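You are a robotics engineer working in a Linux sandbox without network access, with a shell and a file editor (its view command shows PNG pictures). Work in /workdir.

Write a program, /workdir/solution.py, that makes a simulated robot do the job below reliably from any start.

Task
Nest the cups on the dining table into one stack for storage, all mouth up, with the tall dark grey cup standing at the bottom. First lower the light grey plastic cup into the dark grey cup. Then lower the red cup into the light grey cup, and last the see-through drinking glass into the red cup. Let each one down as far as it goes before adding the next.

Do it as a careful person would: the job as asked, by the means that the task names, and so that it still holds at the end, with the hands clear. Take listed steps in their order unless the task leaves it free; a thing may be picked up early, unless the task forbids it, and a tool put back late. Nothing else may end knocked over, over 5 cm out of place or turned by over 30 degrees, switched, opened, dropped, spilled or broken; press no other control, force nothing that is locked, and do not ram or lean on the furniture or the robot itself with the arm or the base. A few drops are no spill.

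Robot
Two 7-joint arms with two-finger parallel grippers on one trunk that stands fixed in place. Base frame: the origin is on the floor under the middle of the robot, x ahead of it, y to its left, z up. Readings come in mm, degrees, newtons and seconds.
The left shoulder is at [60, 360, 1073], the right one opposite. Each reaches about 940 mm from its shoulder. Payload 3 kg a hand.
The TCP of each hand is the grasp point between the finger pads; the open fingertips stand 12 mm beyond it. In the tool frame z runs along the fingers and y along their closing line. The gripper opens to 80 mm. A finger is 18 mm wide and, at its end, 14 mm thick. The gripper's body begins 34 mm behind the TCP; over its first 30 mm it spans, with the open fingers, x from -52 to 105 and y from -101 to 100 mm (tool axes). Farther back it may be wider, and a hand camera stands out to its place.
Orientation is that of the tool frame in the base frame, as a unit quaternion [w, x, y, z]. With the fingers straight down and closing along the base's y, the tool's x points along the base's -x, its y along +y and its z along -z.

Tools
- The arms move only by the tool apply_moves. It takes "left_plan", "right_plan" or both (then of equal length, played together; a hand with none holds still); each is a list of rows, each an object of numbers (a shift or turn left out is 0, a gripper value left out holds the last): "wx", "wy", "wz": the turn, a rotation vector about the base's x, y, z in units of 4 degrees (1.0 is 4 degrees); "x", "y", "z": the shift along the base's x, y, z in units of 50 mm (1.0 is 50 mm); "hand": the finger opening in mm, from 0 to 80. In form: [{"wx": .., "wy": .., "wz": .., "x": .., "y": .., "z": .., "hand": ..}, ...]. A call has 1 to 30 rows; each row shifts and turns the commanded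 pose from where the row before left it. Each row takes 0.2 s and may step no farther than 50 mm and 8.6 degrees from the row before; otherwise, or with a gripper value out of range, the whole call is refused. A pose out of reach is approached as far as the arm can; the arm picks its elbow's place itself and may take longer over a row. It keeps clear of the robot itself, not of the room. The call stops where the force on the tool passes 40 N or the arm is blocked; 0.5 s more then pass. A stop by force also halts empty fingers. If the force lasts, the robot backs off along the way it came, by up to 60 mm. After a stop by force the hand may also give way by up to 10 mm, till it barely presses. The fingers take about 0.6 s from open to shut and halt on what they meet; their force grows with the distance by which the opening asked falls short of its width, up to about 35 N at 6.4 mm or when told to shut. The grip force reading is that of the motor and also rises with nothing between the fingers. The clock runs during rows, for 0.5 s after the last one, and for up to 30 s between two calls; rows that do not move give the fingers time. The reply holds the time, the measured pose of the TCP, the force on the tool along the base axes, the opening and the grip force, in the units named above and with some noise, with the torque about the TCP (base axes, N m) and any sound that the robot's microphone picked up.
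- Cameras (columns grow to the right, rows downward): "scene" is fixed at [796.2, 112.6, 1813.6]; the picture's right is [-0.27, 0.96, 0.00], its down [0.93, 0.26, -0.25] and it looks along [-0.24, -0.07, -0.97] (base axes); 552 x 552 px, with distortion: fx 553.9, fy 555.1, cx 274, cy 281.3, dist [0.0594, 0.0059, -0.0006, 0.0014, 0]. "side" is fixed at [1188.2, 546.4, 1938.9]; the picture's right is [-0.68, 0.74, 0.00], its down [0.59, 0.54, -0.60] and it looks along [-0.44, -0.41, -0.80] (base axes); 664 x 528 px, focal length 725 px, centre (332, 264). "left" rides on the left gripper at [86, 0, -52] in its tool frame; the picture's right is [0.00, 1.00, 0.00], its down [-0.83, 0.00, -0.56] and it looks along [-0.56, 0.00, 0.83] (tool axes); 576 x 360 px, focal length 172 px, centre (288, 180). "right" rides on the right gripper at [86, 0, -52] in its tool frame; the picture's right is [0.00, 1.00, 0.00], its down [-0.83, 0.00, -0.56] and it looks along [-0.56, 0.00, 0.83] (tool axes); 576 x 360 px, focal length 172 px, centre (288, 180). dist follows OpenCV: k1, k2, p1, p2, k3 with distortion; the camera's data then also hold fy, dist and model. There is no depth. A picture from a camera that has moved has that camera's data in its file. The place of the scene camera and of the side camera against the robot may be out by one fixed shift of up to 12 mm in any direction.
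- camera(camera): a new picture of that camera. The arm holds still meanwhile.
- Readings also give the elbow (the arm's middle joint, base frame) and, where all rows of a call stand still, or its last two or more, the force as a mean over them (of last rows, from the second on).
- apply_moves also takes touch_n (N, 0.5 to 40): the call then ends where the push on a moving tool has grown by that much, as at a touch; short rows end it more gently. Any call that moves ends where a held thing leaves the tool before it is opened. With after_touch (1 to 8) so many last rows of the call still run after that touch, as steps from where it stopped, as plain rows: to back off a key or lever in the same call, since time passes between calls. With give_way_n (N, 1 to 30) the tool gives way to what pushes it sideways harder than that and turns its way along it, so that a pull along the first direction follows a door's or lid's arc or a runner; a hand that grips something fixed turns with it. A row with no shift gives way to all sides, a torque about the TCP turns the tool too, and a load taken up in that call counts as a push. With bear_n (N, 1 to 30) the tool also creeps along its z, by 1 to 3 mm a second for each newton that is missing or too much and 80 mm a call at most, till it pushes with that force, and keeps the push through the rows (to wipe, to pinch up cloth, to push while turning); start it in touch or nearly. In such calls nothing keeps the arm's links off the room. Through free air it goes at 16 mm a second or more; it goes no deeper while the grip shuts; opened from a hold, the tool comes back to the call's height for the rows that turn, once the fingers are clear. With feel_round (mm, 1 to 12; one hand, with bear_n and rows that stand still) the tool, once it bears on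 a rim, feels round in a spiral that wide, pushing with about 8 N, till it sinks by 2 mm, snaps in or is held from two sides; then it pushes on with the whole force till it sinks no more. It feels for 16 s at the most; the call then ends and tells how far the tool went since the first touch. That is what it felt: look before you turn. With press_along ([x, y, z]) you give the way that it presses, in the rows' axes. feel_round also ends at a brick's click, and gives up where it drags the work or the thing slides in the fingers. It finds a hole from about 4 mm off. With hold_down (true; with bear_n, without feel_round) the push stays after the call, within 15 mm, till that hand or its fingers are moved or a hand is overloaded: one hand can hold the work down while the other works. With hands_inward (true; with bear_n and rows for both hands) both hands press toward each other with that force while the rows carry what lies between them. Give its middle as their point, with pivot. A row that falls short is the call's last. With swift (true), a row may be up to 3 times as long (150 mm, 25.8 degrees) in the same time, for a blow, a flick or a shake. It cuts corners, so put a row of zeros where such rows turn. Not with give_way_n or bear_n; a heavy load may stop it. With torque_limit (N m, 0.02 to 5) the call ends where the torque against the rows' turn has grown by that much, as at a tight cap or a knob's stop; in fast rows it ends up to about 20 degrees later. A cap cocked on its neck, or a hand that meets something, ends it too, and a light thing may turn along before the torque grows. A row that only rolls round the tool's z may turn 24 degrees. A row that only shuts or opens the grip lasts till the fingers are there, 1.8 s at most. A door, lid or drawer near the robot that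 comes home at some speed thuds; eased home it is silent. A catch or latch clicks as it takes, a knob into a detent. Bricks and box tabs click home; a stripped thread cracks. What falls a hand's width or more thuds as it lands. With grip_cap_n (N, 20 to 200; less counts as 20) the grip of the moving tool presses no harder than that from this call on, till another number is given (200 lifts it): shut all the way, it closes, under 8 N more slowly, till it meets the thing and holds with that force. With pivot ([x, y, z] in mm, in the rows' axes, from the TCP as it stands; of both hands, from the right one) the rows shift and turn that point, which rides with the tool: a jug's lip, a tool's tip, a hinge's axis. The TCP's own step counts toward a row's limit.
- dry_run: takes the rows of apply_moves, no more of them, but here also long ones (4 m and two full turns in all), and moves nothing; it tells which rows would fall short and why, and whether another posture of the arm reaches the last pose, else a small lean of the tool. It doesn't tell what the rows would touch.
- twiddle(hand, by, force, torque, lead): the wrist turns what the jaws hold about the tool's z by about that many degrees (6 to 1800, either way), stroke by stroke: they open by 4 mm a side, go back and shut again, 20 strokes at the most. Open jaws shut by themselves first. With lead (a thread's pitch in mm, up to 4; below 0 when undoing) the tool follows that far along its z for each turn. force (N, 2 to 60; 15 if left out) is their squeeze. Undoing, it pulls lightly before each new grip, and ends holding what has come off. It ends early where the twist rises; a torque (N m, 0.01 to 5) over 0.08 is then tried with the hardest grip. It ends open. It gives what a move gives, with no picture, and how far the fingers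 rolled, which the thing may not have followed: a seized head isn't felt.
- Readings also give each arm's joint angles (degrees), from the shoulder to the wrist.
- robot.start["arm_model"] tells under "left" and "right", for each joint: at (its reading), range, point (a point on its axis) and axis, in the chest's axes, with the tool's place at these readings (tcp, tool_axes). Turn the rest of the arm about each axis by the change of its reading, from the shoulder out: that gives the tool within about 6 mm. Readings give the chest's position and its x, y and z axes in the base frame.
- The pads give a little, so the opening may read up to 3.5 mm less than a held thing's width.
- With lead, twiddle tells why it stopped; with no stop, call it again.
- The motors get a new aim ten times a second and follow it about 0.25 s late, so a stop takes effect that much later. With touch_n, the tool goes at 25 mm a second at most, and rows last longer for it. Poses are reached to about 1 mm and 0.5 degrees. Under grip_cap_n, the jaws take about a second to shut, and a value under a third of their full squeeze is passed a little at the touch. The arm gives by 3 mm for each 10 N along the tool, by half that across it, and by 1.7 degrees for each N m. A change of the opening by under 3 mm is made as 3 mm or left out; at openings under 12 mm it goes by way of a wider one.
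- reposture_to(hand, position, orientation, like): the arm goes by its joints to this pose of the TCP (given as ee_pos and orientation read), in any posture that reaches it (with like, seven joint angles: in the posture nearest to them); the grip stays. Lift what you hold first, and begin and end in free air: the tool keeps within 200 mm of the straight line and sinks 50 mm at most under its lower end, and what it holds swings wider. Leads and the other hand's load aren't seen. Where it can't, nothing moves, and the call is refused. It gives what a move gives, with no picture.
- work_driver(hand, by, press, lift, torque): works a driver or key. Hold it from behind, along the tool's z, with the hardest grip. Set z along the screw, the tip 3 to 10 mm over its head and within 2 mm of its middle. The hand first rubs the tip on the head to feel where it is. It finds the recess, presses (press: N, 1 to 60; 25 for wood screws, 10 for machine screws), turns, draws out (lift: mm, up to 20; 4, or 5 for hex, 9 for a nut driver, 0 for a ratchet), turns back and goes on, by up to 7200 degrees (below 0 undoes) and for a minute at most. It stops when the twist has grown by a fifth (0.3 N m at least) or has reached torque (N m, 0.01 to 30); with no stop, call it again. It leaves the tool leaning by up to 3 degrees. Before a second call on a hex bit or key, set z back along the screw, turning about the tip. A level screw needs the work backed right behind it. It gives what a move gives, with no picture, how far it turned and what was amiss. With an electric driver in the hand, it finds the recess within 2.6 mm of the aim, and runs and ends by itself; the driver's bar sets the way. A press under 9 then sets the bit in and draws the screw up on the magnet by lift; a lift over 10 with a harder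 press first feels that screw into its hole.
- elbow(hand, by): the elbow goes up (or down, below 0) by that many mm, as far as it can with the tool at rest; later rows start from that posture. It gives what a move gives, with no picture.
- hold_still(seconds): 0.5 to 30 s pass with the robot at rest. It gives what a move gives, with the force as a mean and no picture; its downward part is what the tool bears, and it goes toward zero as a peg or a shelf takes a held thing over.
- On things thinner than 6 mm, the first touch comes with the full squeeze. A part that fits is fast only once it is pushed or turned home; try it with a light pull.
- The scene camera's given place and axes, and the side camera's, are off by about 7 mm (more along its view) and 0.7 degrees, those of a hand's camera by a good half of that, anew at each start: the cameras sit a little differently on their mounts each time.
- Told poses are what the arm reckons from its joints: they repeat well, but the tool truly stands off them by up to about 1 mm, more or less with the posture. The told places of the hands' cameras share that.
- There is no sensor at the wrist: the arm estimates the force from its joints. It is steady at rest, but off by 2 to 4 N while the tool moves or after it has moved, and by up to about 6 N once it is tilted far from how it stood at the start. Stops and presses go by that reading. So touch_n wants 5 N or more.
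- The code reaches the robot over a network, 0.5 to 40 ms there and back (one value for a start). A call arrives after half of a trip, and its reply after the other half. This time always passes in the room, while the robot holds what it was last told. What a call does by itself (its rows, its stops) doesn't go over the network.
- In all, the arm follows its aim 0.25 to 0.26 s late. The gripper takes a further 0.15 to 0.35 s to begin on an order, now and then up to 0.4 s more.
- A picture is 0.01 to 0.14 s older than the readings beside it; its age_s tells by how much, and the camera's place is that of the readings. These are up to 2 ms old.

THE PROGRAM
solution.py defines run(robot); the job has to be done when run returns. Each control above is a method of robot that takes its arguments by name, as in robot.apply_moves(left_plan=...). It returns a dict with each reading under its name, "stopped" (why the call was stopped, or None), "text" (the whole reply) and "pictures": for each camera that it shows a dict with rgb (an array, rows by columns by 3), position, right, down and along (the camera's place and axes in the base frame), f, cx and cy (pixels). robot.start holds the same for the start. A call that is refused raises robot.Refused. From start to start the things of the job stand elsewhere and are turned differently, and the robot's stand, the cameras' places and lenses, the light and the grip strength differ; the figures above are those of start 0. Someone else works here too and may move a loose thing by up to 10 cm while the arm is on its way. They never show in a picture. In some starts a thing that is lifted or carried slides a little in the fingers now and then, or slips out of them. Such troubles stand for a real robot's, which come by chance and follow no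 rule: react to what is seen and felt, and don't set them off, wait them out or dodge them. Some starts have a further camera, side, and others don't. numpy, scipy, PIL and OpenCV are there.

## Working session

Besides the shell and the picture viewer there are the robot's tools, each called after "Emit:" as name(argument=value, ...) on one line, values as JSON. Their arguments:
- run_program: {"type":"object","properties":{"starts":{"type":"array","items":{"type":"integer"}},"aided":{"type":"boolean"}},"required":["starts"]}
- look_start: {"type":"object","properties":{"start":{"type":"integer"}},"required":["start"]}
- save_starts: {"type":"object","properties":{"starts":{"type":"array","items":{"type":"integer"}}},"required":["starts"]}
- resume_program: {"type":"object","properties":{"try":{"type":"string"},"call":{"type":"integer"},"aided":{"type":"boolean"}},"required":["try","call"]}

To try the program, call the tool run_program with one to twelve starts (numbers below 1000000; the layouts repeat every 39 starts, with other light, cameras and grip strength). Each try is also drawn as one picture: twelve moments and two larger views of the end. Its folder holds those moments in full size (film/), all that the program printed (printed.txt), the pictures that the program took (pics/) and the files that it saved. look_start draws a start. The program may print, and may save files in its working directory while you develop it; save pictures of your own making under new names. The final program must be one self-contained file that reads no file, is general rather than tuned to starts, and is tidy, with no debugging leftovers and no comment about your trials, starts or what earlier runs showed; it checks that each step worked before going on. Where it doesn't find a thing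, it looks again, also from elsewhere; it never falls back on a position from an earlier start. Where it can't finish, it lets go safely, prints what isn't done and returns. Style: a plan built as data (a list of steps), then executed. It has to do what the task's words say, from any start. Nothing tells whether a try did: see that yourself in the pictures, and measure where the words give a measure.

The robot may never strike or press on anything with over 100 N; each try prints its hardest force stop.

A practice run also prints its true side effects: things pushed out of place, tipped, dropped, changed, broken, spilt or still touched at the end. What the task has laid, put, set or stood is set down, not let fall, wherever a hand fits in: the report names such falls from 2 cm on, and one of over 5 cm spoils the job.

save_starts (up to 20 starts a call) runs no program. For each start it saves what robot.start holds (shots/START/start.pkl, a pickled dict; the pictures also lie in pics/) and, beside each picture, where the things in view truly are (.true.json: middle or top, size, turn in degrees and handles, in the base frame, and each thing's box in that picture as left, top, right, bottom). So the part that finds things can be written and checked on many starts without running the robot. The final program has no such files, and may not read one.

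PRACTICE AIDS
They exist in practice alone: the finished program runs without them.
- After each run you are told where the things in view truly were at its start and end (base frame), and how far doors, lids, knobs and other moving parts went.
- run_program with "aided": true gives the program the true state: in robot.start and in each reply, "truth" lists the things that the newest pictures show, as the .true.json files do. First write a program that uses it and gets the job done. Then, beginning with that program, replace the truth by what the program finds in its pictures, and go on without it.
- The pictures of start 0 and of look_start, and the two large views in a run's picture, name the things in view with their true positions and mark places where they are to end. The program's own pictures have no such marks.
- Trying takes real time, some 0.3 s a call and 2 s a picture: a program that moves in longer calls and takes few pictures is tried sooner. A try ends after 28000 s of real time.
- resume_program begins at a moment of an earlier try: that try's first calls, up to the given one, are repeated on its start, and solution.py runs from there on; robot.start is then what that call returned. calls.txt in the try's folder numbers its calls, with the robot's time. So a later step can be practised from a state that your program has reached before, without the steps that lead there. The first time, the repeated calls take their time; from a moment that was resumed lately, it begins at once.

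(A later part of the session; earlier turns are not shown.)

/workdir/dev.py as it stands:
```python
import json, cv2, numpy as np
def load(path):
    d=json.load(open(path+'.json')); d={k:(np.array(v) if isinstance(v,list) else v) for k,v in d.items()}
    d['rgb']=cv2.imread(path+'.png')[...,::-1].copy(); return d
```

View /workdir/sheet4007.png

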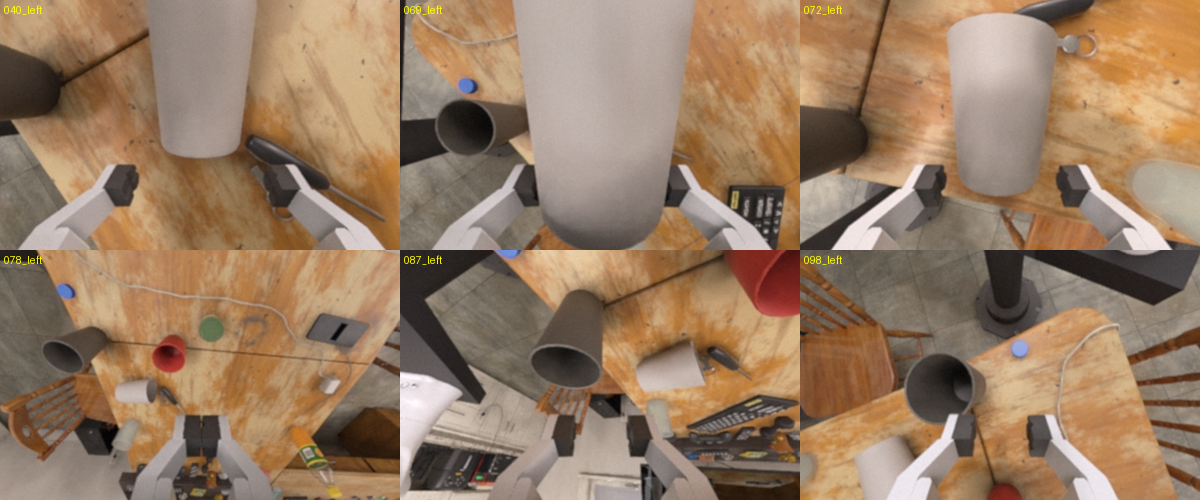

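```bash
cd /workdir && md5sum solution.py solution_v5.py && wc -l part1.py part2.py && cat part1.py
```

```text
63b0efefb536672f453ddfade0062cef  solution.py
63b0efefb536672f453ddfade0062cef  solution_v5.py
  351 part1.py
  689 part2.py
 1040 total
"""Nests the light grey cup, the red cup and the glass, in that order, in the dark grey cup.

Cups are found by matching the outline of a hollow cone against the edges in the pictures.
Lengths are in mm, angles in degrees, forces in N, all in the robot's base frame.
"""
from collections import Counter
from contextlib import suppress
from dataclasses import dataclass
from functools import cached_property
from itertools import chain, combinations, product
from operator import itemgetter

import cv2
import numpy as np
from scipy.spatial.transform import Rotation

UP = np.array([0.0, 0.0, 1.0])
TABLE_TOP = 760.0
WORK_AREA = np.array([(280, -900), (1080, 900)])
NEARBY = np.array([(-140, -140), (140, 140)])


# ---------------------------------------------------------------- the cups and the plan

@dataclass(frozen=True)
class Cup:
    name: str
    height: float
    mouth: float            # outer radius at the rim
    slope: float            # how much the wall narrows for each mm of depth
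    foot: float             # radius of the bottom
    wall: float
    colour: tuple           # L of its bright parts, mean a, mean b
    colour_spread: tuple
    clear: bool = False
    heel: float = 0.0       # height of a lowest part that draws in more steeply

    def radius(self, depth):
        return self.mouth - self.slope * depth


DARK = Cup("dark grey cup", 128, 41.8, 0.069, 33, 2.7, (34, 0, 3), (8, 3, 5))
LIGHT = Cup("light grey cup", 108, 41.8, 0.081, 33, 2.7, (58, 0.5, 4.5), (10, 3, 5))
RED = Cup("red cup", 90, 41.8, 0.1, 33, 2.7, (38, 34, 22), (12, 9, 9))
GLASS = Cup("drinking glass", 105, 35.0, 0.013, 27.5, 3.3, (73, -2.5, 8), (11, 4, 8), clear=True, heel=25)


@dataclass(frozen=True)
class Step:
    cup: Cup
    into: Cup
    proud: float            # how far its rim stands over the rim below once it is all the way down


PLAN = [Step(LIGHT, DARK, 52), Step(RED, LIGHT, 42), Step(GLASS, RED, 49)]
ATTEMPTS = 6


class Setback(Exception):
    """A step did not go as expected."""


# ---------------------------------------------------------------- geometry

def unit(v):
    return v / (np.linalg.norm(v, axis=-1, keepdims=True) + 1e-9)


def turn(axis, degrees):
    return Rotation.from_euler(axis, degrees, degrees=True)


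def swing_between(a, b):
    """The shortest turn that takes direction a to direction b."""
    return Rotation.align_vectors(b, a)[0]


def flat_distance(a, b):
    return np.linalg.norm((a - b)[..., :2], axis=-1)


@dataclass(frozen=True)
class Place:
    """Where a cup is: the middle of its rim, and the direction from its foot to its mouth."""
    rim: np.ndarray
    axis: np.ndarray

    @property
    def tilt(self):
        return np.degrees(np.arccos(np.clip(self.axis[2], -1, 1)))

    @property
    def upright(self):
        return self.tilt < 25

    def below(self, depth):
        return self.rim - depth * self.axis

    def shifted(self, by):
        return Place(self.rim + by, self.axis)


def standing(cup, spot):
    return Place(np.r_[spot[:2], TABLE_TOP + cup.height], UP)


def lying(cup, spot=(0, 0)):
    """The cup on its side over a spot of the table, with its mouth to every side."""
    axes = [turn("z", heading).apply(unit(np.array([1, 0, cup.slope]))) for heading in range(0, 360, 15)]
    return [Place(np.r_[spot[:2] + axis[:2] * cup.height / 2, TABLE_TOP + cup.mouth], axis) for axis in axes]


def is_nested(cup, place):
    return place.upright and place.rim[2] > TABLE_TOP + cup.height + 30


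def shown_height(cup, place):
    """How much of a resting cup's height is outside the stack."""
    return next((step.proud for step in PLAN if step.cup == cup and is_nested(cup, place)), cup.height)


def shell(cup, place, depths, count=24, scale=1.0):
    """Rings of points on a cup's wall, at the given depths under its rim."""
    angles = np.linspace(0, 2 * np.pi, count, endpoint=False)
    ring = swing_between(UP, place.axis).apply(np.stack([np.cos(angles), np.sin(angles), 0 * angles], 1))
    return np.concatenate([place.below(d) + ring * cup.radius(d) * scale for d in depths])


def bulk(cup, place):
    """Points on a resting cup and on the stack under it."""
    under = [bulk(step.into, place.shifted(-step.proud * UP))
             for step in PLAN if step.cup == cup and is_nested(cup, place)]
    return np.concatenate([shell(cup, place, np.linspace(0, cup.height, 8)), *under])


def maximise(score, spread, rounds=8, count=160):
    """Cross-entropy search around zero; score rates a whole array of trials."""
    rng = np.random.default_rng(0)
    best, root = np.zeros(len(spread)), np.diag(spread).astype(float)
    for _ in range(rounds):
        trials = best + rng.normal(size=(count, len(spread))) @ root
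        trials[0] = best
        elite = trials[np.argsort(-score(trials))[:count // 10]]
        moves = elite - best
        best = elite[:4].mean(0)
        scatter = 0.8 * moves.T @ moves / len(moves) + 0.1 * root.T @ root
        root = np.linalg.cholesky(scatter + 1e-9 * np.eye(len(spread))).T
    return best


# ---------------------------------------------------------------- seeing

CAMERA_PLACE = np.array([86.0, 0.0, -52.0])
CAMERA_AXES = np.array([[0, 1, 0], [-0.827, 0, -0.5622], [-0.5622, 0, 0.827]])
PAD_EDGES = np.array([((9, 8.8, 9.7), (9, 8.9, -4.5)),
                      ((9, 8.9, -4.5), (-9, 11.2, -2.3)),
                      ((9, 0, 9.7), (9, 8.8, 9.7))])
FAINT, FOUND, SURE = 0.3, 0.42, 0.57        # shares of a cup's outline that show as edges
APART = 38                                  # sightings with their rims nearer than this are one cup


def sample(image, pixels):
    return cv2.remap(image, pixels.astype(np.float32), None, cv2.INTER_LINEAR)


def camera_mount(shot, opening):
    """A hand camera's true place and axes in the tool frame, from where the finger pads show."""
    ends = PAD_EDGES + (0, opening / 2, 0)
    ends = np.concatenate([ends, ends[:, ::-1] * (1, -1, 1)])
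    points = ends[:, 0] + np.linspace(0.15, 0.85, 10)[:, None, None] * (ends[:, 1] - ends[:, 0])
    points = (points - CAMERA_PLACE) @ CAMERA_AXES.T
    grey = np.log(cv2.cvtColor(shot["rgb"], cv2.COLOR_RGB2GRAY) + np.float32(20))
    centre = complex(shot["cx"] - 0.5, shot["cy"] - 0.5)

    def contrast(image, errors):
        q = points - errors[:, None, None, :3]
        roll = np.exp(1j * np.radians(errors[:, 3, None, None]))
        pixels = (q[..., 0] + 1j * q[..., 1]) / q[..., 2] * roll * shot["f"] + centre
        across = (pixels[:, -1:] - pixels[:, :1]) * -1j
        across *= 0.6 / abs(across)
        bright, dark = (sample(image, np.stack([p.real, p.imag], -1).reshape(len(p), -1, 2))
                        for p in (pixels + across, pixels - across))
        return np.tanh((bright - dark) / 0.4).mean(1) - 0.02 * errors[:, 3] ** 2

    error = np.zeros(4)
    for blur, spread in ((3.5, (3, 3, 5, 0.01)), (0.8, (1, 1, 1.5, 0.3))):
        image = cv2.GaussianBlur(grey, (0, 0), blur)
        error = error + maximise(lambda trials: contrast(image, error + trials), spread)
    return CAMERA_PLACE + error[:3] @ CAMERA_AXES, turn("z", error[3]).as_matrix() @ CAMERA_AXES


def outline(cup, rims, axes, eye, shown, count):
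    """The lines that a cup shows to the eye, for many places at once: points, steps along them, weights."""
    rims, axes = rims[:, None], axes[:, None]
    sight = eye - rims
    above = (sight * axes).sum(-1, keepdims=True)
    reach = np.linalg.norm(sight - above * axes, axis=-1, keepdims=True) + 1e-9
    front = (sight - above * axes) / reach
    side = np.cross(axes, front)
    around = ((np.arange(count) + 0.5) / count * 2 * np.pi - np.pi)[None, :, None]
    lines = []

    def graze(depth, radius, slope):
        """How far round from its front the line of sight grazes a cone, and how well its flanks show."""
        angle = np.arccos(np.clip((radius + slope * (above + depth)) / reach, -1, 1))
        return angle, np.clip(1.5 * angle - 0.4, 0, 1)

    def ring(depth, radius, weight):
        out = np.cos(around) * front + np.sin(around) * side
        lines.append((rims + radius * out - depth * axes, np.cross(axes, out) * radius * 2 * np.pi / count, weight))

    def flanks(depth, radius, slope, length, points):
        angle, weight = graze(depth, radius, slope)
        down = np.linspace(0.05 * length, length, points)[None, :, None]
        for sign in (1, -1):
            out = np.cos(angle) * front + sign * np.sin(angle) * side
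            lines.append((rims + (radius - slope * down) * out - (depth + down) * axes,
                          (axes + slope * out) * length / points, weight))

    angle, side_on = graze(0, cup.mouth, cup.slope)
    facing = abs(around) < angle
    into_mouth, onto_foot = (np.clip(4 * rise / reach, 0, 1) for rise in (above, -above - cup.height))
    inside = into_mouth + 0.3 * cup.clear * np.clip(-4 * above / reach, 0, 1)
    ring(0, cup.mouth, np.maximum(facing, inside))
    ring(0, cup.mouth - cup.wall, inside)
    for radius in (cup.mouth, cup.mouth - cup.wall)[:1 + cup.clear]:
        flanks(0, radius, cup.slope, (0.7 if cup.clear else 0.9) * shown, count // 3)
    if shown == cup.height:
        ring(cup.height, cup.foot, np.maximum(side_on * (facing != (above < -cup.height)), cup.clear * onto_foot))
        if cup.heel:
            knee = cup.height - cup.heel
            flanks(knee, cup.radius(knee), (cup.radius(knee) - cup.foot) / cup.heel, cup.heel, count // 8)
    return [np.concatenate([np.broadcast_to(line[i], line[0].shape) for line in lines], 1) for i in range(3)]


class Picture:
    """One camera's picture, with what it takes to rate a cup's outline and colour in it."""

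    def __init__(self, shot, eye=None, axes=None):
        self.shot = shot
        self.exact = eye is not None
        self.eye = eye if self.exact else np.array(shot["position"], float)
        self.axes = axes if self.exact else np.array([shot["right"], shot["down"], shot["along"]], float)
        self.lab = cv2.cvtColor(shot["rgb"].astype(np.float32) / 255, cv2.COLOR_RGB2Lab)
        self.open = np.ones(self.lab.shape[:2], np.float32)
        smooth = cv2.GaussianBlur(self.lab, (0, 0), 0.6)
        gx, gy = (cv2.Sobel(smooth, cv2.CV_32F, *order, scale=1 / 8) for order in ((1, 0), (0, 1)))
        power = (gx * gx + gy * gy).sum(2)
        edges = np.dstack([(gy * gy - gx * gx).sum(2), -2 * (gx * gy).sum(2)])
        self.edges = {0: edges / (0.5 * power + cv2.GaussianBlur(power, (0, 0), 2.0) + 2.0)[..., None]}

    def move_to_base(self, pose):
        """Turns a picture in the tool frame into one in the base frame."""
        self.eye, self.axes = pose.at + pose.rotation.apply(self.eye), pose.rotation.apply(self.axes)

    def project(self, points):
        q = (points - self.eye) @ self.axes.T
        x, y = (q[..., i] / np.maximum(q[..., 2], 1.0) for i in (0, 1))
        if "dist" in self.shot:
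            k1, k2, p1, p2, k3 = self.shot["dist"]
            r2 = np.minimum(x * x + y * y, 1.0)
            bulge = 1 + r2 * (k1 + r2 * (k2 + r2 * k3))
            x, y = (x * bulge + 2 * p1 * x * y + p2 * (r2 + 2 * x * x),
                    y * bulge + 2 * p2 * x * y + p1 * (r2 + 2 * y * y))
        fx, fy = self.shot["f"], self.shot.get("fy", self.shot["f"])
        return np.stack([self.shot["cx"] - 0.5 + fx * x, self.shot["cy"] - 0.5 + fy * y], -1)

    def cover(self, points):
        """Leaves out the part of the picture that a convex body hides."""
        hull = cv2.convexHull(np.clip(self.project(points), -3000, 3000).round().astype(np.int32))
        cv2.fillConvexPoly(self.open, hull, 0)

    def edge_match(self, cup, rims, axes, shown, blur=0.0, count=48):
        """For each place, the share of the visible outline that runs along an edge; blur is in mm."""
        blur = round(2 * blur * self.shot["f"] / np.linalg.norm(rims - self.eye, axis=1).mean()) / 2
        if blur not in self.edges:
            self.edges[blur] = cv2.GaussianBlur(self.edges[0], (0, 0), blur)
        points, steps, weights = outline(cup, rims, axes, self.eye, shown, count)
        pixels = self.project(points)
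        steps = self.project(points + 0.1 * steps) - pixels
        weights = weights[..., 0] * np.linalg.norm(steps, axis=-1) ** 0.5
        visible = weights * sample(self.open, pixels)
        u, v = np.moveaxis(unit(steps), -1, 0)
        edges = sample(self.edges[blur], pixels)
        match = edges[..., 0] * (u * u - v * v) + edges[..., 1] * 2 * u * v
        return (match * visible).sum(1) / (np.maximum(visible.sum(1), 0.5 * weights.sum(1)) + 1e-9)

    def colour_miss(self, cup, place, shifts, shown):
        """For each shift of a place, how far the colour there is from the cup's: about 0.1 is usual."""
        pixels = self.project(shell(cup, place, np.array([0, 0.35, 0.7]) * shown, 7, 0.7) + shifts[:, None])
        visible = sample(self.open, pixels)[..., None] + 1e-6
        lab = sample(self.lab, pixels)
        mean = (lab * visible).sum(1) / visible.sum(1)
        spread = np.sqrt(((lab - mean[:, None]) ** 2 * visible).sum(1) / visible.sum(1))
        miss = (mean + spread * (1.2, 0, 0) - cup.colour) / cup.colour_spread
        takes_on_colour = cup.clear and shown < cup.height
        return (0.005 if takes_on_colour else 0.025) * (miss ** 2).sum(1) + (visible.mean((1, 2)) < 0.25)

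    def fit(self, cup, place, shown, shift, lean=0.0, coarse=2.5):
        """The best matching place within about that shift and lean of the given one, and its match.

        The search begins on edges that are blurred by coarse and ends on sharp ones.
        """
        spread = np.r_[shift, np.broadcast_to(lean, 3)] + 1e-3
        found = np.zeros(6)

        def places(changes):
            axes = Rotation.from_rotvec(changes[:, 3:], degrees=True).apply(place.axis)
            return place.rim + changes[:, :3], axes

        def rate(changes, blur):
            return self.edge_match(cup, *places(changes), shown, blur) - 0.002 * ((changes / spread) ** 2).sum(1)

        for blur, width in ((coarse, 1.0), (0.0, 0.4)):
            found = found + maximise(lambda trials: rate(found + trials, blur), spread * width)
        rims, axes = places(found[None])
        return Place(rims[0], axes[0]), self.edge_match(cup, rims, axes, shown)[0]

    def blandness(self, points):
        """From 0 where a cup-sized patch stands out from its surroundings to 1 where it does not."""
        scale = self.shot["f"] / np.median(np.linalg.norm(points - self.eye, axis=1))
        patch, around = (cv2.blur(self.lab, (int(size * scale) + 1,) * 2) for size in (40, 160))
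        contrast = np.linalg.norm((patch - around) * (0.3, 1, 1), axis=2)
        return np.exp(-sample(contrast, self.project(points[:, None]))[:, 0] / 4)

    def rate(self, cup, place, shift):
        """A score for the cup being within about that shift of a resting place, and the best place there."""
        shown = shown_height(cup, place)
        place, match = self.fit(cup, place, shown, (shift, shift, 0), (0, 0, 6))
        return match - self.colour_miss(cup, place, np.zeros((1, 3)), shown)[0], place

    def search(self, cup, postures, area, keep=3):
        """The few best places, with scores, for a cup that has one of these postures somewhere in the area."""
        (x0, y0), (x1, y1) = area
        shown = shown_height(cup, postures[0])
        shifts = np.mgrid[x0:x1:7, y0:y1:7, 0:1].reshape(3, -1).T
        bland = 0.2 * self.blandness(postures[0].below(shown / 2) + shifts)
        rims, axes, scores = [], [], []
        for posture in postures:
            miss = self.colour_miss(cup, posture, shifts, shown) + bland
            likely = np.argsort(miss)[:600 if len(postures) * len(shifts) > 100_000 else 3000]
            rims.append(posture.rim + shifts[likely])
            axes.append(np.tile(posture.axis, (len(likely), 1)))
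            scores.append(self.edge_match(cup, rims[-1], axes[-1], shown, 3.0, 24) - 0.5 * miss[likely])
        rims, axes, scores = (np.concatenate(v) for v in (rims, axes, scores))
        sightings = []
        for _ in range(keep):
            best = np.argmax(scores)
            scores[(flat_distance(rims, rims[best]) < 20) & (axes @ axes[best] > 0.8)] = -9
            sightings.append(self.rate(cup, Place(rims[best], axes[best]), 4))
        return sightings
```

```bash
cd /workdir && cat part2.py | head -420
```

```text
def sight(pictures, cup, postures):
    """Searches each picture for a cup and checks each find in all of them: (support, cup, place)."""
    sightings = []
    for picture in pictures:
        for score, place in picture.search(cup, postures, WORK_AREA):
            if score > FOUND:
                views = {other: other.rate(cup, place, 10) for other in pictures}
                votes = {other: max(0, score - FAINT) for other, (score, _) in views.items()}
                clearest = max(pictures, key=lambda other: votes[other] * (1 + other.exact))
                sightings.append((sum(votes.values()), cup, views[clearest][1]))
    return sightings


def best_supported(sightings, least):
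    """Picks a place for each cup, the best supported first, and no place twice."""
    found = {}
    for support, cup, place in sorted(sightings, key=itemgetter(0), reverse=True):
        taken = any(np.linalg.norm(place.rim - other.rim) < APART for other in found.values())
        if support > least and cup not in found and not taken:
            found[cup] = place
    return found


# ---------------------------------------------------------------- moving

DOWN = Rotation.from_quat([0, 1, 0, 0])         # the tool with its fingers down, closing along y
PAD_MIDDLE, PAD_END = np.array([(0, 0, 3.0), (0, 0, 7.0)])
LONGEST_STRETCH = 717                           # from the shoulder to the wrist
TOUCH = 6                                       # the push that ends a guarded move
MOST_ROWS = 30                                  # in one call
# Places for the left hand to look from, as x, y, z and yaw; the first one is out of the way.
LOOKOUTS = [(420, 530, 1180, -20), (600, 230, 1150, 0), (420, 200, 1170, -10), (650, 480, 1130, -40)]


@dataclass(frozen=True)
class Pose:
    """A tool pose. The angles are yaw, roll and pitch from DOWN; the yaw counts whole turns of the wrist."""
    at: np.ndarray
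    angles: np.ndarray

    @classmethod
    def of(cls, at, rotation, near_yaw):
        angles = (rotation * DOWN.inv()).as_euler("ZXY", degrees=True)
        angles[0] = near_yaw + (angles[0] - near_yaw + 180) % 360 - 180
        return cls(at, angles)

    @cached_property
    def rotation(self):
        return turn("ZXY", self.angles) * DOWN

    def shifted(self, by):
        return Pose(self.at + by, self.angles)

    def raised_to(self, z):
        return self.shifted(max(0, z - self.at[2]) * UP)

    def aside(self):
        """The pose from which the camera sees past a held cup to what is under it at this pose."""
        yaw, _, pitch = self.angles
        return self.shifted(turn("z", yaw).apply([60 + pitch, 0, 0]))

    def to_base(self, held):
        return Place(self.at + self.rotation.apply(held.rim), self.rotation.apply(held.axis))

    def to_tool(self, place):
        back = self.rotation.inv()
        return Place(back.apply(place.rim - self.at), back.apply(place.axis))

    def aimed(self, held, place):
        """The nearest pose at which a cup that is held so in the tool frame is at the place."""
        rotation = swing_between(self.rotation.apply(held.axis), place.axis) * self.rotation
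        return Pose.of(place.rim - rotation.apply(held.rim), rotation, self.angles[0])

    def spun(self, place, degrees):
        """The pose swung round the axis of a cup at that place."""
        spin = Rotation.from_rotvec(place.axis * degrees, degrees=True)
        return Pose.of(place.rim + spin.apply(self.at - place.rim), spin * self.rotation, self.angles[0])


def first(options):
    """The first option that is not None."""
    return next(filter(None, options), None)


def effort(start, end):
    """The cost of going from one pose to another."""
    return abs(end.angles[0] - start.angles[0]) / 200 + flat_distance(start.at, end.at) / 200


@dataclass(frozen=True)
class Grip:
    """A hold on a cup: a pinch on the wall at one side (1 or -1), or right across the cup (0).

    The pitch is the fingers' angle to the cup's axis. Under 90 they hold it at the rim, over 90 near the foot.
    """
    cup: Cup
    side: int
    pitch: float

    @property
    def at_rim(self):
        return abs(self.pitch) < 90

    @property
    def opening(self):
        return 32 if self.side else 80

    @property
    def squeeze(self):
        return 200 if self.side or self.cup.clear else 20

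    @property
    def bite(self):
        """How far under the rim the pads sit, with the cup just clear of the fingers' roots and the palm."""
        sin, cos = np.sin(np.radians(abs(self.pitch))), np.cos(np.radians(self.pitch))
        if self.at_rim:
            return min(22 * cos - 6 * sin, (33 - self.cup.mouth * sin) / cos)
        return self.cup.height - min(35, (self.cup.foot * sin - 37) / cos)

    @property
    def sighted(self):
        """Whether the hand's camera then sees enough of the cup, and of what is under it, to nest it."""
        return self.at_rim and (self.pitch <= 10 and not self.side if self.cup.clear else -10 <= self.pitch <= 30)

    @property
    def cost(self):
        """A steep hand bites less deep, a camera that leans down sees the rim edge-on, and glass is heavy."""
        return (self.pitch / (18 if self.pitch < 0 else 11)) ** 2 + 10 * abs(self.side) * self.cup.clear

    @cached_property
    def held(self):
        """The cup's place in the tool frame."""
        pads = np.array([0, self.side * (self.cup.radius(self.bite) - self.cup.wall / 2), -self.bite])
        pose = Pose(pads, np.array([0, -self.side * np.degrees(np.arctan(self.cup.slope)), -self.pitch]))
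        return pose.to_tool(Place(np.zeros(3), UP)).shifted(PAD_MIDDLE if self.at_rim else PAD_END)

    def fits(self, opening):
        return 1.2 < opening < 11 if self.side else abs(opening - 2 * self.cup.radius(self.bite)) < 8

    def withdrawn(self, pose, place, gap):
        """A pose that holds the cup at a place, drawn back till the fingertips are that gap from it."""
        way = place.axis if place.upright else -pose.rotation.apply(UP)
        return pose.shifted(way * (gap + (self.bite + 13 if self.at_rim else 48)))


def grips(cup):
    sides = (0,) if 2 * cup.mouth < 75 else (1, -1)
    pitches = (-52, -45, -38, -30, -20, -10, 0, 10, 20, 30, 42)
    at_rim = [Grip(cup, side, pitch) for side, pitch in product(sides, pitches)]
    at_foot = [Grip(cup, 0, pitch) for pitch in (-135, -115, -95, 95, 115)]
    return [grip for grip in at_rim + at_foot if grip.bite > 5]


def far_grips(cup):
    """Shallow pinches that reach a little farther than any other grip, to draw a standing cup nearer."""
    return [grip for side, pitch in product((1, -1), (-52, -60)) if (grip := Grip(cup, side, pitch)).bite > 5]


def finger_boxes(opening):
    """Pads and fingers as (low corner, high corner) in the tool frame."""
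    half = opening / 2
    boxes = np.array([((-10, half, -8), (10, half + 15, 12)), ((-11, half, -34), (11, half + 27, -8))])
    return np.concatenate([boxes, np.sort(boxes * (1, -1, 1), axis=1)])


BODY_BOXES = np.array([((-35, -102, -110), (35, 102, -34)),
                       ((-55, -55, -290), (55, 55, -50)),
                       ((35, -30, -110), (108, 30, -34))])


def corners(boxes):
    return np.array([list(product(*box.T)) for box in boxes])


def rows_through(poses, pace):
    """Rows for apply_moves that lead through the poses, in steps of pace mm and a fifth as many degrees."""
    rows = []
    for start, end in zip(poses, poses[1:]):
        shift, spin = end.at - start.at, end.angles - start.angles
        count = int(max(np.linalg.norm(shift), 5 * abs(spin).sum()) / pace) + 1
        turns = turn("ZXY", start.angles + np.linspace(0, 1, count + 1)[:, None] * spin)
        for step in (turns[1:] * turns[:-1].inv()).as_rotvec(degrees=True):
            rows.append(dict(zip(("x", "y", "z", "wx", "wy", "wz"), np.r_[shift / count / 50, step / 4].tolist())))
    return rows


class Arm:
    """One arm with its hand and camera. grip and held tell how it holds a cup, and are None otherwise."""

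    def __init__(self, robot, side):
        self.robot, self.side = robot, side
        self.mirror = 1 if side == "left" else -1
        self.shoulder = np.array(robot.start["chest position"]) + (60, 360 * self.mirror, 0)
        self.readings = robot.start
        self.mount = camera_mount(robot.start["pictures"][side], self.read("opening"))
        self.grip = self.held = None

    def read(self, name):
        return self.readings[f"{self.side}_{name}"]

    def middle_yaw(self, point):
        """The yaw at which the last joint is in the middle of its range."""
        x, y, _ = point - self.shoulder
        return np.degrees(np.arctan2(y, x)) - 45 * self.mirror

    @property
    def pose(self):
        at = np.array(self.read("ee_pos"))
        return Pose.of(at, Rotation.from_quat(np.roll(self.read("orientation"), -1)), self.middle_yaw(at))

    @property
    def load(self):
        """The held cup's place."""
        return self.pose.to_base(self.held)

    def lookout(self, index):
        x, y, z, yaw = LOOKOUTS[index]
        return Pose(np.array([x, y * self.mirror, z], float), np.array([yaw * self.mirror, 0.0, 0.0]))

    def wrist(self, pose):
        along = pose.rotation.apply(UP)
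        flange = pose.at - 207 * along
        back = self.shoulder - flange
        return flange + 88 * unit(back - (back @ along) * along)

    def strain(self, pose):
        """How awkward a pose is for this arm; infinite where it is out of reach."""
        stretch = np.linalg.norm(self.wrist(pose) - self.shoulder)
        twist = abs(pose.angles[0] - self.middle_yaw(pose.at))
        if not 260 < stretch < LONGEST_STRETCH or twist > 147:
            return np.inf
        return (max(0, stretch - 665) ** 2 + max(0, 330 - stretch) ** 2) / 500 + twist / 150

    def clearance(self, pose, opening, obstacles):
        """The least gap from the hand and the forearm to the table and to the given points."""
        boxes = np.concatenate([finger_boxes(opening), BODY_BOXES])
        local = pose.rotation.inv().apply(obstacles - pose.at)[:, None]
        hand = np.linalg.norm(local - np.clip(local, boxes[:, 0], boxes[:, 1]), axis=2).min()
        lowest = pose.at[2] + pose.rotation.apply(corners(boxes).reshape(-1, 3))[:, 2].min()
        wrist = self.wrist(pose)
        housing = 85 * self.mirror * unit(np.cross(self.shoulder - wrist, pose.rotation.apply(UP)))
        forearm = wrist + np.linspace(-0.1, 0.4, 6)[:, None] * (self.shoulder - wrist)
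        forearm = np.concatenate([forearm, forearm[1:4] + housing])
        arm = min(np.linalg.norm(obstacles[:, None] - forearm, axis=2).min(), wrist[2] - TABLE_TOP) - 70
        return min(hand, lowest - TABLE_TOP + 3, arm)

    def above(self, pose, height):
        """The pose raised to the height, and drawn in if it would be out of reach there."""
        raised = pose.raised_to(height)
        out = self.wrist(raised) - self.shoulder
        spare = np.sqrt((LONGEST_STRETCH - 5) ** 2 - out[2] ** 2) - np.hypot(*out[:2])
        return raised.shifted(unit(out * (1, 1, 0)) * min(0, spare))

    def route(self, start, goal, height):
        """Up to the height, across and down. A large turn is made nearer to the shoulder."""
        rise, over = self.above(start, height), self.above(goal, height)
        if flat_distance(start.at, goal.at) < 20 and abs(goal.angles - start.angles).max() < 10:
            return [goal]
        if abs(goal.angles - start.angles).max() < 30:
            return [rise, over, goal]
        out = [(pose.at - self.shoulder) * (1, 1, 0) for pose in (rise, over)]
        pulls = [unit(v) * min(0, 620 - np.linalg.norm(v)) for v in out]
        return [rise, rise.shifted(pulls[0]), over.shifted(pulls[1]), over, goal]

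    def reaches(self, poses):
        rows = rows_through([self.pose, *poses], 250)
        return "fall short" not in self.robot.dry_run(**{f"{self.side}_plan": rows[:MOST_ROWS]})["text"]

    def play(self, rows, **options):
        """Runs the rows and tells whether a touch ended them."""
        for start in range(0, len(rows), MOST_ROWS):
            self.readings = self.robot.apply_moves(**{f"{self.side}_plan": rows[start:start + MOST_ROWS]}, **options)
            stopped = self.readings["stopped"]
            if self.grip and not self.grip.fits(self.read("opening")):
                cup, self.grip, self.held = self.grip.cup, None, None
                raise Setback(f"the {cup.name} is no longer between the fingers")
            if stopped and "as much as was asked" in stopped:
                return True
            if stopped:
                raise Setback(stopped)
        return False

    def move(self, *poses, pace=40):
        """A move through free air that has to arrive."""
        self.play(rows_through([self.pose, *poses], pace))
        if np.linalg.norm(self.pose.at - poses[-1].at) > 2:
            self.play(rows_through([self.pose, poses[-1]], 10))
        if np.linalg.norm(self.pose.at - poses[-1].at) > 6:
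            raise Setback(f"the {self.side} arm fell short of its aim")

    def feel(self, goal, pace):
        """A guarded move; tells whether something was touched on the way."""
        return self.play(rows_through([self.pose, goal], pace), touch_n=TOUCH)

    def set_fingers(self, opening, squeeze=200):
        self.grip = self.held = None
        if abs(self.read("opening") - opening) > 3:
            self.play([{"hand": opening}], grip_cap_n=squeeze)

    def measure_load(self, picture, shown):
        """Fits the held cup in a picture in the tool frame. It can only slide down and swing between the pads."""
        last, down = self.held, -self.pose.rotation.inv().apply(UP)
        fits = [picture.fit(self.grip.cup, last.shifted(slide * down), shown, (2, 0.5, 3), (0.5, 2.5, 0.5), 1.2)
                for slide in (0, 9, 18, 27)]
        fits = [(match - 0.003 * np.linalg.norm(place.rim - last.rim), place)
                for place, match in fits if match > FOUND and (place.rim - last.rim) @ down > -4]
        self.held = max(fits, key=itemgetter(0), default=(0, last))[1]

    def look(self, shown=None):
        """Takes a picture; a held cup is measured anew in it and, unless it is clear, then left out of it."""
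        picture = Picture(self.robot.camera(camera=self.side)["pictures"][self.side], *self.mount)
        for box in corners(finger_boxes(self.read("opening"))):
            picture.cover(box)
        if self.grip:
            cup = self.grip.cup
            self.measure_load(picture, shown or cup.height)
            if not cup.clear:
                picture.cover(shell(cup, self.held, (0, cup.height), scale=1.03))
        picture.move_to_base(self.pose)
        return picture


# ---------------------------------------------------------------- the job

class Job:
    def __init__(self, robot):
        self.robot = robot
        self.arms = [Arm(robot, "left"), Arm(robot, "right")]
        self.places = {}            # where the stack's top cup and the cups on the table were last seen
        self.spots = []             # where a cup has been on the table, so that there is room for one
        self.shunned = []           # spots that are too far away or have something on them
        self.tried = Counter()      # how often each arm and each grip was sent out since a cup was last taken
        self.surveys = 0

    @property
    def carrier(self):
        return next((arm for arm in self.arms if arm.grip), None)

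    # ---- knowing where things are

    def survey(self, steps):
        """Finds the cups that these steps need, looking from one lookout after another."""
        step, sightings = steps[0], []
        base = TABLE_TOP + step.into.height if step is PLAN[0] else self.places[step.into].rim[2]
        heights = {s.cup: [TABLE_TOP + s.cup.height] for s in steps} | {step.into: [base]}
        heights[step.cup].append(base + step.proud)
        if self.carrier:
            del heights[self.carrier.grip.cup]
        for _ in LOOKOUTS:
            pictures = self.pictures_from_next_lookout()
            for cup in heights:
                for height in heights[cup]:
                    sightings += sight(pictures, cup, [Place(height * UP, UP)])
            plain = best_supported(sightings, 0.7)
            for picture, cup in product(pictures, plain):
                picture.cover(bulk(cup, plain[cup]))
            for cup in heights.keys() - plain.keys():
                if heights[cup][0] == TABLE_TOP + cup.height:
                    sightings += sight(pictures, cup, lying(cup))
            found = best_supported(sightings, 0.4)
            if step.cup in found and is_nested(step.cup, found[step.cup]):
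                found[step.into] = found[step.cup].shifted(-step.proud * UP)
            if found.keys() == heights.keys():
                break
        self.places.update(found)
        self.spots += [place.below(cup.height / 2) for cup, place in found.items() if not is_nested(cup, place)]
        missing = [cup for cup in (step.cup, step.into) if cup in heights and cup not in found]
        if missing:
            raise Setback(f"the {missing[0].name} is nowhere to be seen")

    def pictures_from_next_lookout(self):
        """A picture from every camera; from the second time on, the hands first go to another viewpoint."""
        if self.surveys:
            self.park(*self.arms)
            for arm in self.arms:
                with suppress(Setback):
                    self.travel(arm, arm.lookout(0 if arm.grip else self.surveys % len(LOOKOUTS)))
        self.surveys += 1
        fixed = sorted(self.robot.start["pictures"].keys() - {"left", "right"})
        return ([arm.look() for arm in self.arms]
                + [Picture(self.robot.camera(camera=name)["pictures"][name]) for name in fixed])

    def follow(self, cup, picture, least=FOUND):
        """Finds a cup again, by preference where it was; tells how far it has moved, or None if it does not show."""
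        last = self.places[cup]
        height = last.rim[2] if is_nested(cup, last) else TABLE_TOP + cup.height
        postures = [Place(height * UP, UP)] if last.upright else lying(cup)
        others = [place.rim for other, place in self.places.items() if other != cup]
        area = last.below(cup.height / 2)[:2] + NEARBY
        sightings = [(score + 0.08 * (np.linalg.norm(place.rim - last.rim) < 10), place)
                     for score, place in picture.search(cup, postures, area)
                     if all(np.linalg.norm(place.rim - rim) > APART for rim in others)]
        score, place = max(sightings, key=itemgetter(0), default=(0, None))
        if score < least:
            return None
        if np.linalg.norm(place.rim - picture.eye) < 160:
            place, _ = picture.fit(cup, place, shown_height(cup, place), (2, 2, 3), 1.5)
        self.places[cup] = place
        return np.linalg.norm(place.rim - last.rim)

    def insist(self, cup, picture):
        """Like follow, for a cup that has to show."""
        moved = self.follow(cup, picture)
        if moved is None:
            raise Setback(f"the {cup.name} does not show where it was")
        return moved

    def seat_of(self, step):
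        """Where the step's cup is once it is all the way down."""
        return Place(self.places[step.into].rim + step.proud * UP, UP)

    def obstacles(self, cup):
        """Points on all the cups but this one."""
        return np.concatenate([bulk(other, place) for other, place in self.places.items() if other != cup])

    def travel_height(self, carried=None):
        """The TCP's height at which the hand, and the cup that it carries, pass over everything."""
        tops = [bulk(cup, place)[:, 2].max() for cup, place in self.places.items() if cup != carried]
```

```bash
cd /workdir && cat part2.py | tail -n +421; cat build.sh; cat t35.py; cat t31.py
```

```text
        return max(tops + [TABLE_TOP + DARK.height]) + (carried.height + 20 if carried else 80)

    # ---- planning

    def free(self, cup, spots):
        """Those of the spots that have room for a cup, without near repeats."""
        obstacles, free = self.obstacles(cup), []
        for spot in spots:
            fresh = all(flat_distance(spot, other) > 35 for other in free + self.shunned)
            if fresh and flat_distance(spot, obstacles).min() > 60:
                free.append(spot)
        return free

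    def rests(self, cup):
        """Lists of places on the table for a cup, best first: upright, or lying ready to be stood up."""
        between = [(a + b) / 2 for a, b in combinations(self.spots, 2) if flat_distance(a, b) > 100]
        choices = [self.free(cup, self.spots[::-1]), self.free(cup, between)]
        hands = [(arm, grip) for arm in self.arms for grip in grips(cup) if grip.pitch == 30]
        for spots in choices:
            yield [standing(cup, spot) for spot in spots]
        for spots in choices:
            yield [place for spot in spots for place in lying(cup, spot)[::2]
                   if any(cost < 12 for arm, grip in hands for cost, _ in self.poses_at(place, arm, grip, grip.held))]

    def poses_at(self, place, arm, grip, held):
        """The poses within reach and clear of other things that hold a cup at a place, each with a cost."""
        obstacles, height, options = self.obstacles(grip.cup), self.travel_height(grip.cup), []
        middle = Pose(place.rim, np.array([arm.middle_yaw(place.rim), 0, 0])).aimed(held, place)
        for degrees in range(-180, 180, 12 if place.upright else 6):
            pose = middle.spun(place, degrees)
            way = [pose, grip.withdrawn(pose, place, 35), arm.above(pose, height)]
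            if is_nested(grip.cup, place):
                way += [pose.raised_to(height), pose.raised_to(height).aside()]
            cost = max(map(arm.strain, way))
            if cost < np.inf and (gap := arm.clearance(pose, grip.opening, obstacles)) > 5:
                options.append((cost + max(0, 35 - gap) ** 2 / 120, pose))
        return sorted(options, key=itemgetter(0))

    def choose_grip(self, cup, goals, choices):
        """The arm, grip and pose with which a cup is most easily taken to one of the goals, or None."""
        options = []
        for arm, grip in product(self.arms, choices):
            takes = self.poses_at(self.places[cup], arm, grip, grip.held)[:4]
            puts = [option for goal in goals if takes for option in self.poses_at(goal, arm, grip, grip.held)]
            for take_cost, take in takes if puts else ():
                cost, put = min(((cost + effort(take, put), put) for cost, put in puts), key=itemgetter(0))
                repeats = self.tried[arm] ** 2 + self.tried[grip] ** 2
                options.append((cost + take_cost + grip.cost + repeats / 2, arm, grip, take, put))
        for _, arm, grip, take, put in sorted(options, key=itemgetter(0))[:25]:
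            self.park(*(other for other in self.arms if other is not arm))
            there = arm.route(arm.pose, take, self.travel_height())
            if arm.reaches(there + arm.route(take, put, self.travel_height(cup))):
                return arm, grip, take
        return None

    def choose_put(self, arm, goals):
        """The goal that the held cup most easily gets to, with the pose for that, or None."""
        options = [(cost + effort(arm.pose, put), put, goal)
                   for goal in goals for cost, put in self.poses_at(goal, arm, arm.grip, arm.held)]
        for _, put, goal in sorted(options, key=itemgetter(0))[:15]:
            if arm.reaches(arm.route(arm.pose, put, self.travel_height(arm.grip.cup))):
                return put, goal
        return None

    # ---- acting

    def travel(self, arm, goal, pace=40):
        arm.move(*arm.route(arm.pose, goal, self.travel_height(arm.grip and arm.grip.cup)), pace=pace)

    def rise(self, arm):
        height = self.travel_height(arm.grip and arm.grip.cup)
        if arm.pose.at[2] < height - 10:
            arm.move(arm.above(arm.pose, height), pace=25)

    def park(self, *arms):
        for arm in sorted(arms, key=lambda arm: arm.pose.at[1] * arm.mirror):
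            if np.linalg.norm(arm.pose.at - arm.lookout(0).at) > 20:
                self.travel(arm, arm.lookout(0))

    def approach(self, arm, grip, take):
        """Brings the open fingers to just before the cup in stages, with a look at each.

        Tells whether the cup is still near enough to the place that the pose was chosen for.
        """
        cup = grip.cup
        planned, gaps = self.places[cup], [35, 6]
        arm.set_fingers(grip.opening)
        self.travel(arm, arm.above(grip.withdrawn(take, planned, 35), self.travel_height()))
        picture = arm.look()
        self.insist(cup, picture)
        for other in self.places.keys() - {cup}:
            self.follow(other, picture, SURE)
        for _ in range(9):
            place = self.places[cup]
            if np.linalg.norm(place.rim - planned.rim) > 15:
                break
            if not gaps:
                return True
            arm.move(grip.withdrawn(take.aimed(grip.held, place), place, gaps[0]), pace=25)
            if self.insist(cup, arm.look()) < 3:
                gaps.pop(0)
        return False

    def take(self, cup, step):
        """Grips a cup so that it can go into the stack or, failing that, to a better place on the table."""
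        for _ in range(6):
            choices = grips(cup)
            sighted = [grip for grip in choices if grip.sighted and cup == step.cup]
            choice = self.choose_grip(cup, [self.seat_of(step)], sighted)
            if not choice and self.places[cup].upright:
                self.shunned.append(self.places[cup].rim)
                choices += far_grips(cup)
            choice = choice or first(self.choose_grip(cup, goals, choices) for goals in self.rests(cup))
            if not choice:
                raise Setback(f"no arm can get hold of the {cup.name}")
            self.tried.update(choice[:2])
            if self.approach(*choice):
                break
        else:
            raise Setback(f"the {cup.name} does not stay in place")
        (arm, grip, take), place = choice, self.places[cup]
        if arm.feel(take.aimed(grip.held, place), 10):
            arm.move(grip.withdrawn(arm.pose, place, 12), pace=15)
            raise Setback(f"the fingers met something on their way to the {cup.name}")
        arm.set_fingers(0, grip.squeeze)
        if not grip.fits(arm.read("opening")):
            arm.set_fingers(grip.opening)
            arm.move(grip.withdrawn(arm.pose, place, 12), pace=15)
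            raise Setback(f"the fingers did not close on the {cup.name}")
        arm.grip, arm.held = grip, arm.pose.to_tool(place)
        self.tried.clear()
        self.spots.append(place.below(cup.height / 2))

    def line_up(self, arm, put, step):
        """Measures the stack from beside it, brings the held cup over it and enters its mouth.

        A cup that catches on the rim is set down, to be gripped anew.
        """
        def over(gap):
            return put.aimed(arm.held, Place(self.places[step.into].rim + (step.cup.height + gap) * UP, UP))

        for _ in range(8):
            self.travel(arm, over(30).aside(), 30)
            if self.insist(step.into, arm.look()) > 4:
                continue
            arm.move(over(30), over(12), pace=20)
            stack = self.places[step.into]
            place, match = arm.look().fit(step.into, stack, shown_height(step.into, stack), (2, 2, 0))
            if match > FAINT and flat_distance(place.rim, stack.rim) < 5:
                self.places[step.into] = place if match > SURE else stack
                arm.move(over(6), pace=10)
                if arm.feel(over(-15), 5):
                    self.set_down(arm)
                    raise Setback(f"the {step.cup.name} caught on the rim of the {step.into.name}")
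                return
            self.rise(arm)
        raise Setback(f"the {step.into.name} does not stay in place")

    def let_down(self, arm, goal):
        """Lowers the held cup until it is borne, and tells how far above the goal that is."""
        for margin, pace in ((18, 10), (-15, 2)):
            drop = arm.load.rim[2] - goal.rim[2] - margin
            if drop > 4 and arm.feel(arm.pose.shifted(-drop * UP), pace):
                arm.look(shown_height(arm.grip.cup, goal))
                return arm.load.rim[2] - goal.rim[2]
        raise Setback(f"nothing bears the {arm.grip.cup.name}")

    def seat(self, arm, step):
        """Lets the cup down as far as it goes; where it binds early, it is eased up, righted and turned."""
        seat = self.seat_of(step)
        inward = np.sign(arm.middle_yaw(seat.rim) - arm.pose.angles[0])
        for twist in (18, 9, -18, None):
            excess = self.let_down(arm, seat)
            if excess < 5 or twist is None:
                break
            eased = seat.shifted(min(excess + 14, step.cup.height - step.proud - 6) * UP)
            arm.move(arm.pose.aimed(arm.held, eased), pace=5)
            arm.move(arm.pose.spun(seat, twist * inward), pace=20)
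        unloaded = arm.read("ft_force")[2]
        for _ in range(8):
            arm.play([{"z": -2 / 50}, {}, {}])
            if arm.read("ft_force")[2] - unloaded > 8:
                break
        arm.play([{"z": 3 / 50}])

    def let_go(self, arm):
        """Opens the fingers, draws them off the cup and looks at how it rests."""
        grip, place = arm.grip, arm.load
        self.places[grip.cup] = place
        arm.set_fingers(grip.opening)
        arm.move(grip.withdrawn(arm.pose, place, 35), pace=15)
        self.insist(grip.cup, arm.look())

    def set_down(self, arm):
        """Puts the held cup on the table, if need be back where it was."""
        cup = arm.grip.cup
        for _ in range(4):
            choice = first(self.choose_put(arm, goals) for goals in chain(self.rests(cup), [[self.places[cup]]]))
            if not choice:
                break
            put, goal = choice
            self.shunned.append(goal.below(cup.height / 2))
            self.travel(arm, put.aimed(arm.held, goal.shifted(65 * UP)), 25)
            arm.look()
            arm.move(put.aimed(arm.held, goal.shifted(55 * UP)), pace=10)
            if self.let_down(arm, goal) < 9:
                self.shunned.pop()
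                return self.let_go(arm)
        raise Setback(f"there is no room to set the {cup.name} down")

    def advance(self, step):
        """Does the next part of a step, and tells whether the step is then done."""
        arm = self.carrier
        if not arm:
            self.take(step.cup if self.places[step.into].upright else step.into, step)
            return False
        foot, mouth = arm.load.below(arm.grip.cup.height), self.places[step.into].rim
        if flat_distance(foot, mouth) > 20 or foot[2] > mouth[2]:
            self.rise(arm)
            arm.look()
            firm = (arm.held.rim - PAD_MIDDLE) @ arm.held.axis > -3
            ready = firm and arm.grip.sighted and arm.grip.cup == step.cup and self.places[step.into].upright
            choice = ready and self.choose_put(arm, [self.seat_of(step)])
            if not choice:
                self.set_down(arm)
                return False
            self.line_up(arm, choice[0], step)
        self.seat(arm, step)
        self.let_go(arm)
        place, seat = self.places[step.cup], self.seat_of(step)
        if flat_distance(place.rim, seat.rim) > 15 or place.rim[2] > seat.rim[2] + 14 or place.tilt > 8:
            raise Setback(f"the {step.cup.name} does not sit down in the {step.into.name}")
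        del self.places[step.into]
        return True

    def execute(self, plan):
        """Works through the plan and returns the steps that could not be done."""
        for index, step in enumerate(plan):
            for attempt in range(ATTEMPTS):
                try:
                    if attempt or step.cup not in self.places:
                        self.survey(plan[index:])
                    if any(self.advance(step) for _ in range(10)):
                        print(f"The {step.cup.name} is in the {step.into.name}.")
                        break
                except (Setback, self.robot.Refused) as setback:
                    print(f"Setback: {setback}.")
            else:
                return plan[index:]
        return []

    def clear_away(self):
        """Sets down what is still held and takes both hands out of the way; tells whether that worked."""
        for _ in range(ATTEMPTS):
            with suppress(Setback, self.robot.Refused):
                if self.carrier:
                    self.set_down(self.carrier)
                self.park(*self.arms)
                return True
        return False


def run(robot):
    job = Job(robot)
    undone = job.execute(PLAN)
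    if not job.clear_away():
        print("Not done: the hands are not clear.")
    for step in undone:
        print(f"Not done: the {step.cup.name} is not in the {step.into.name}.")
#!/bin/sh
cat part1.py part2.py > final.py
case "$1" in
final) cp final.py solution.py;;
tip) cat final.py devlog.py devtip.py > solution.py;;
far) cat final.py devlog.py devfar.py > solution.py;;
*) cat final.py devlog.py > solution.py;;
esac
from t31 import *
import glob
run='runs/023_start4007'
k=int(sys.argv[1]); names=[f.split('/')[-1][:-4] for i in range(k,k+4) for f in glob.glob(f'{run}/pics/{i:03d}_*.png')]
P=[pic(run,n) if n[4]!='s' else Picture(load(f'{run}/pics/{n}')) for n in names]
def show(S):
    seen=[]
    for s,c,p in sorted(S,key=lambda x:-x[0]):
        if all(c!=d or np.linalg.norm(p.rim-q.rim)>30 for d,q in seen): seen.append((c,p)); print('  ',c.name,round(s,2),p.rim.round(),round(p.tilt))
S=[]
for cup,h in ((DARK,888),(LIGHT,868),(LIGHT,940),(RED,850),(GLASS,865)): S+=sight(P,cup,[Place(h*UP,UP)])
show(S); plain=best_supported(S,0.7); print([c.name for c in plain])
for p,c in product(P,plain): p.cover(bulk(c,plain[c]))
for c in (LIGHT,DARK):
    if c not in plain: show(sight(P,c,lying(c)))
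for n,p in zip(names,P):
    best=max((p.rate(LIGHT,pl,8) for pl in lying(LIGHT,np.array([714.,151]))),key=itemgetter(0)); pl=best[1]
    print(n,round(best[0],2),'miss',p.colour_miss(LIGHT,pl,np.zeros((1,3)),108).round(2),lab_at(p,LIGHT,pl,108),pl.below(54).round())
import sys
from final import *
from dev import load
def pose_of(shot):
    A=np.array([shot['right'],shot['down'],shot['along']]); R=Rotation.from_matrix(A.T@CAMERA_AXES)
    return Pose.of(shot['position']-R.apply(CAMERA_PLACE),R,0)
def pic(run,n,op=80):
    shot=load(f'{run}/pics/{n}'); p=Picture(shot,*camera_mount(load(f'{run}/pics/000_{n[4:]}'),80))
    for box in corners(finger_boxes(op)): p.cover(box)
    p.move_to_base(pose_of(shot)); return p
def lab_at(p,cup,place,shown):
    pixels=p.project(shell(cup,place,np.array([0,.35,.7])*shown,7,.7)[None]); lab=sample(p.lab,pixels)[0]
    return (lab.mean(0)+lab.std(0)*(1.2,0,0)).round(1)
if __name__=='__main__':
    run='runs/021_start3005'
    for n in ('142_right','148_left','150_left','165_left','181_left','195_left','210_left'):
        p=pic(run,n)
        for score,place in p.search(GLASS,lying(GLASS),np.array([709,79])+NEARBY)[:2]:
            miss=p.colour_miss(GLASS,place,np.zeros((1,3)),105)[0]
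            print(n,'score',round(score,2),'match',round(score+miss,2),'miss',round(miss,2),lab_at(p,GLASS,place,105),place.below(52).round(),round(np.degrees(np.arctan2(place.axis[1],place.axis[0]))))
```

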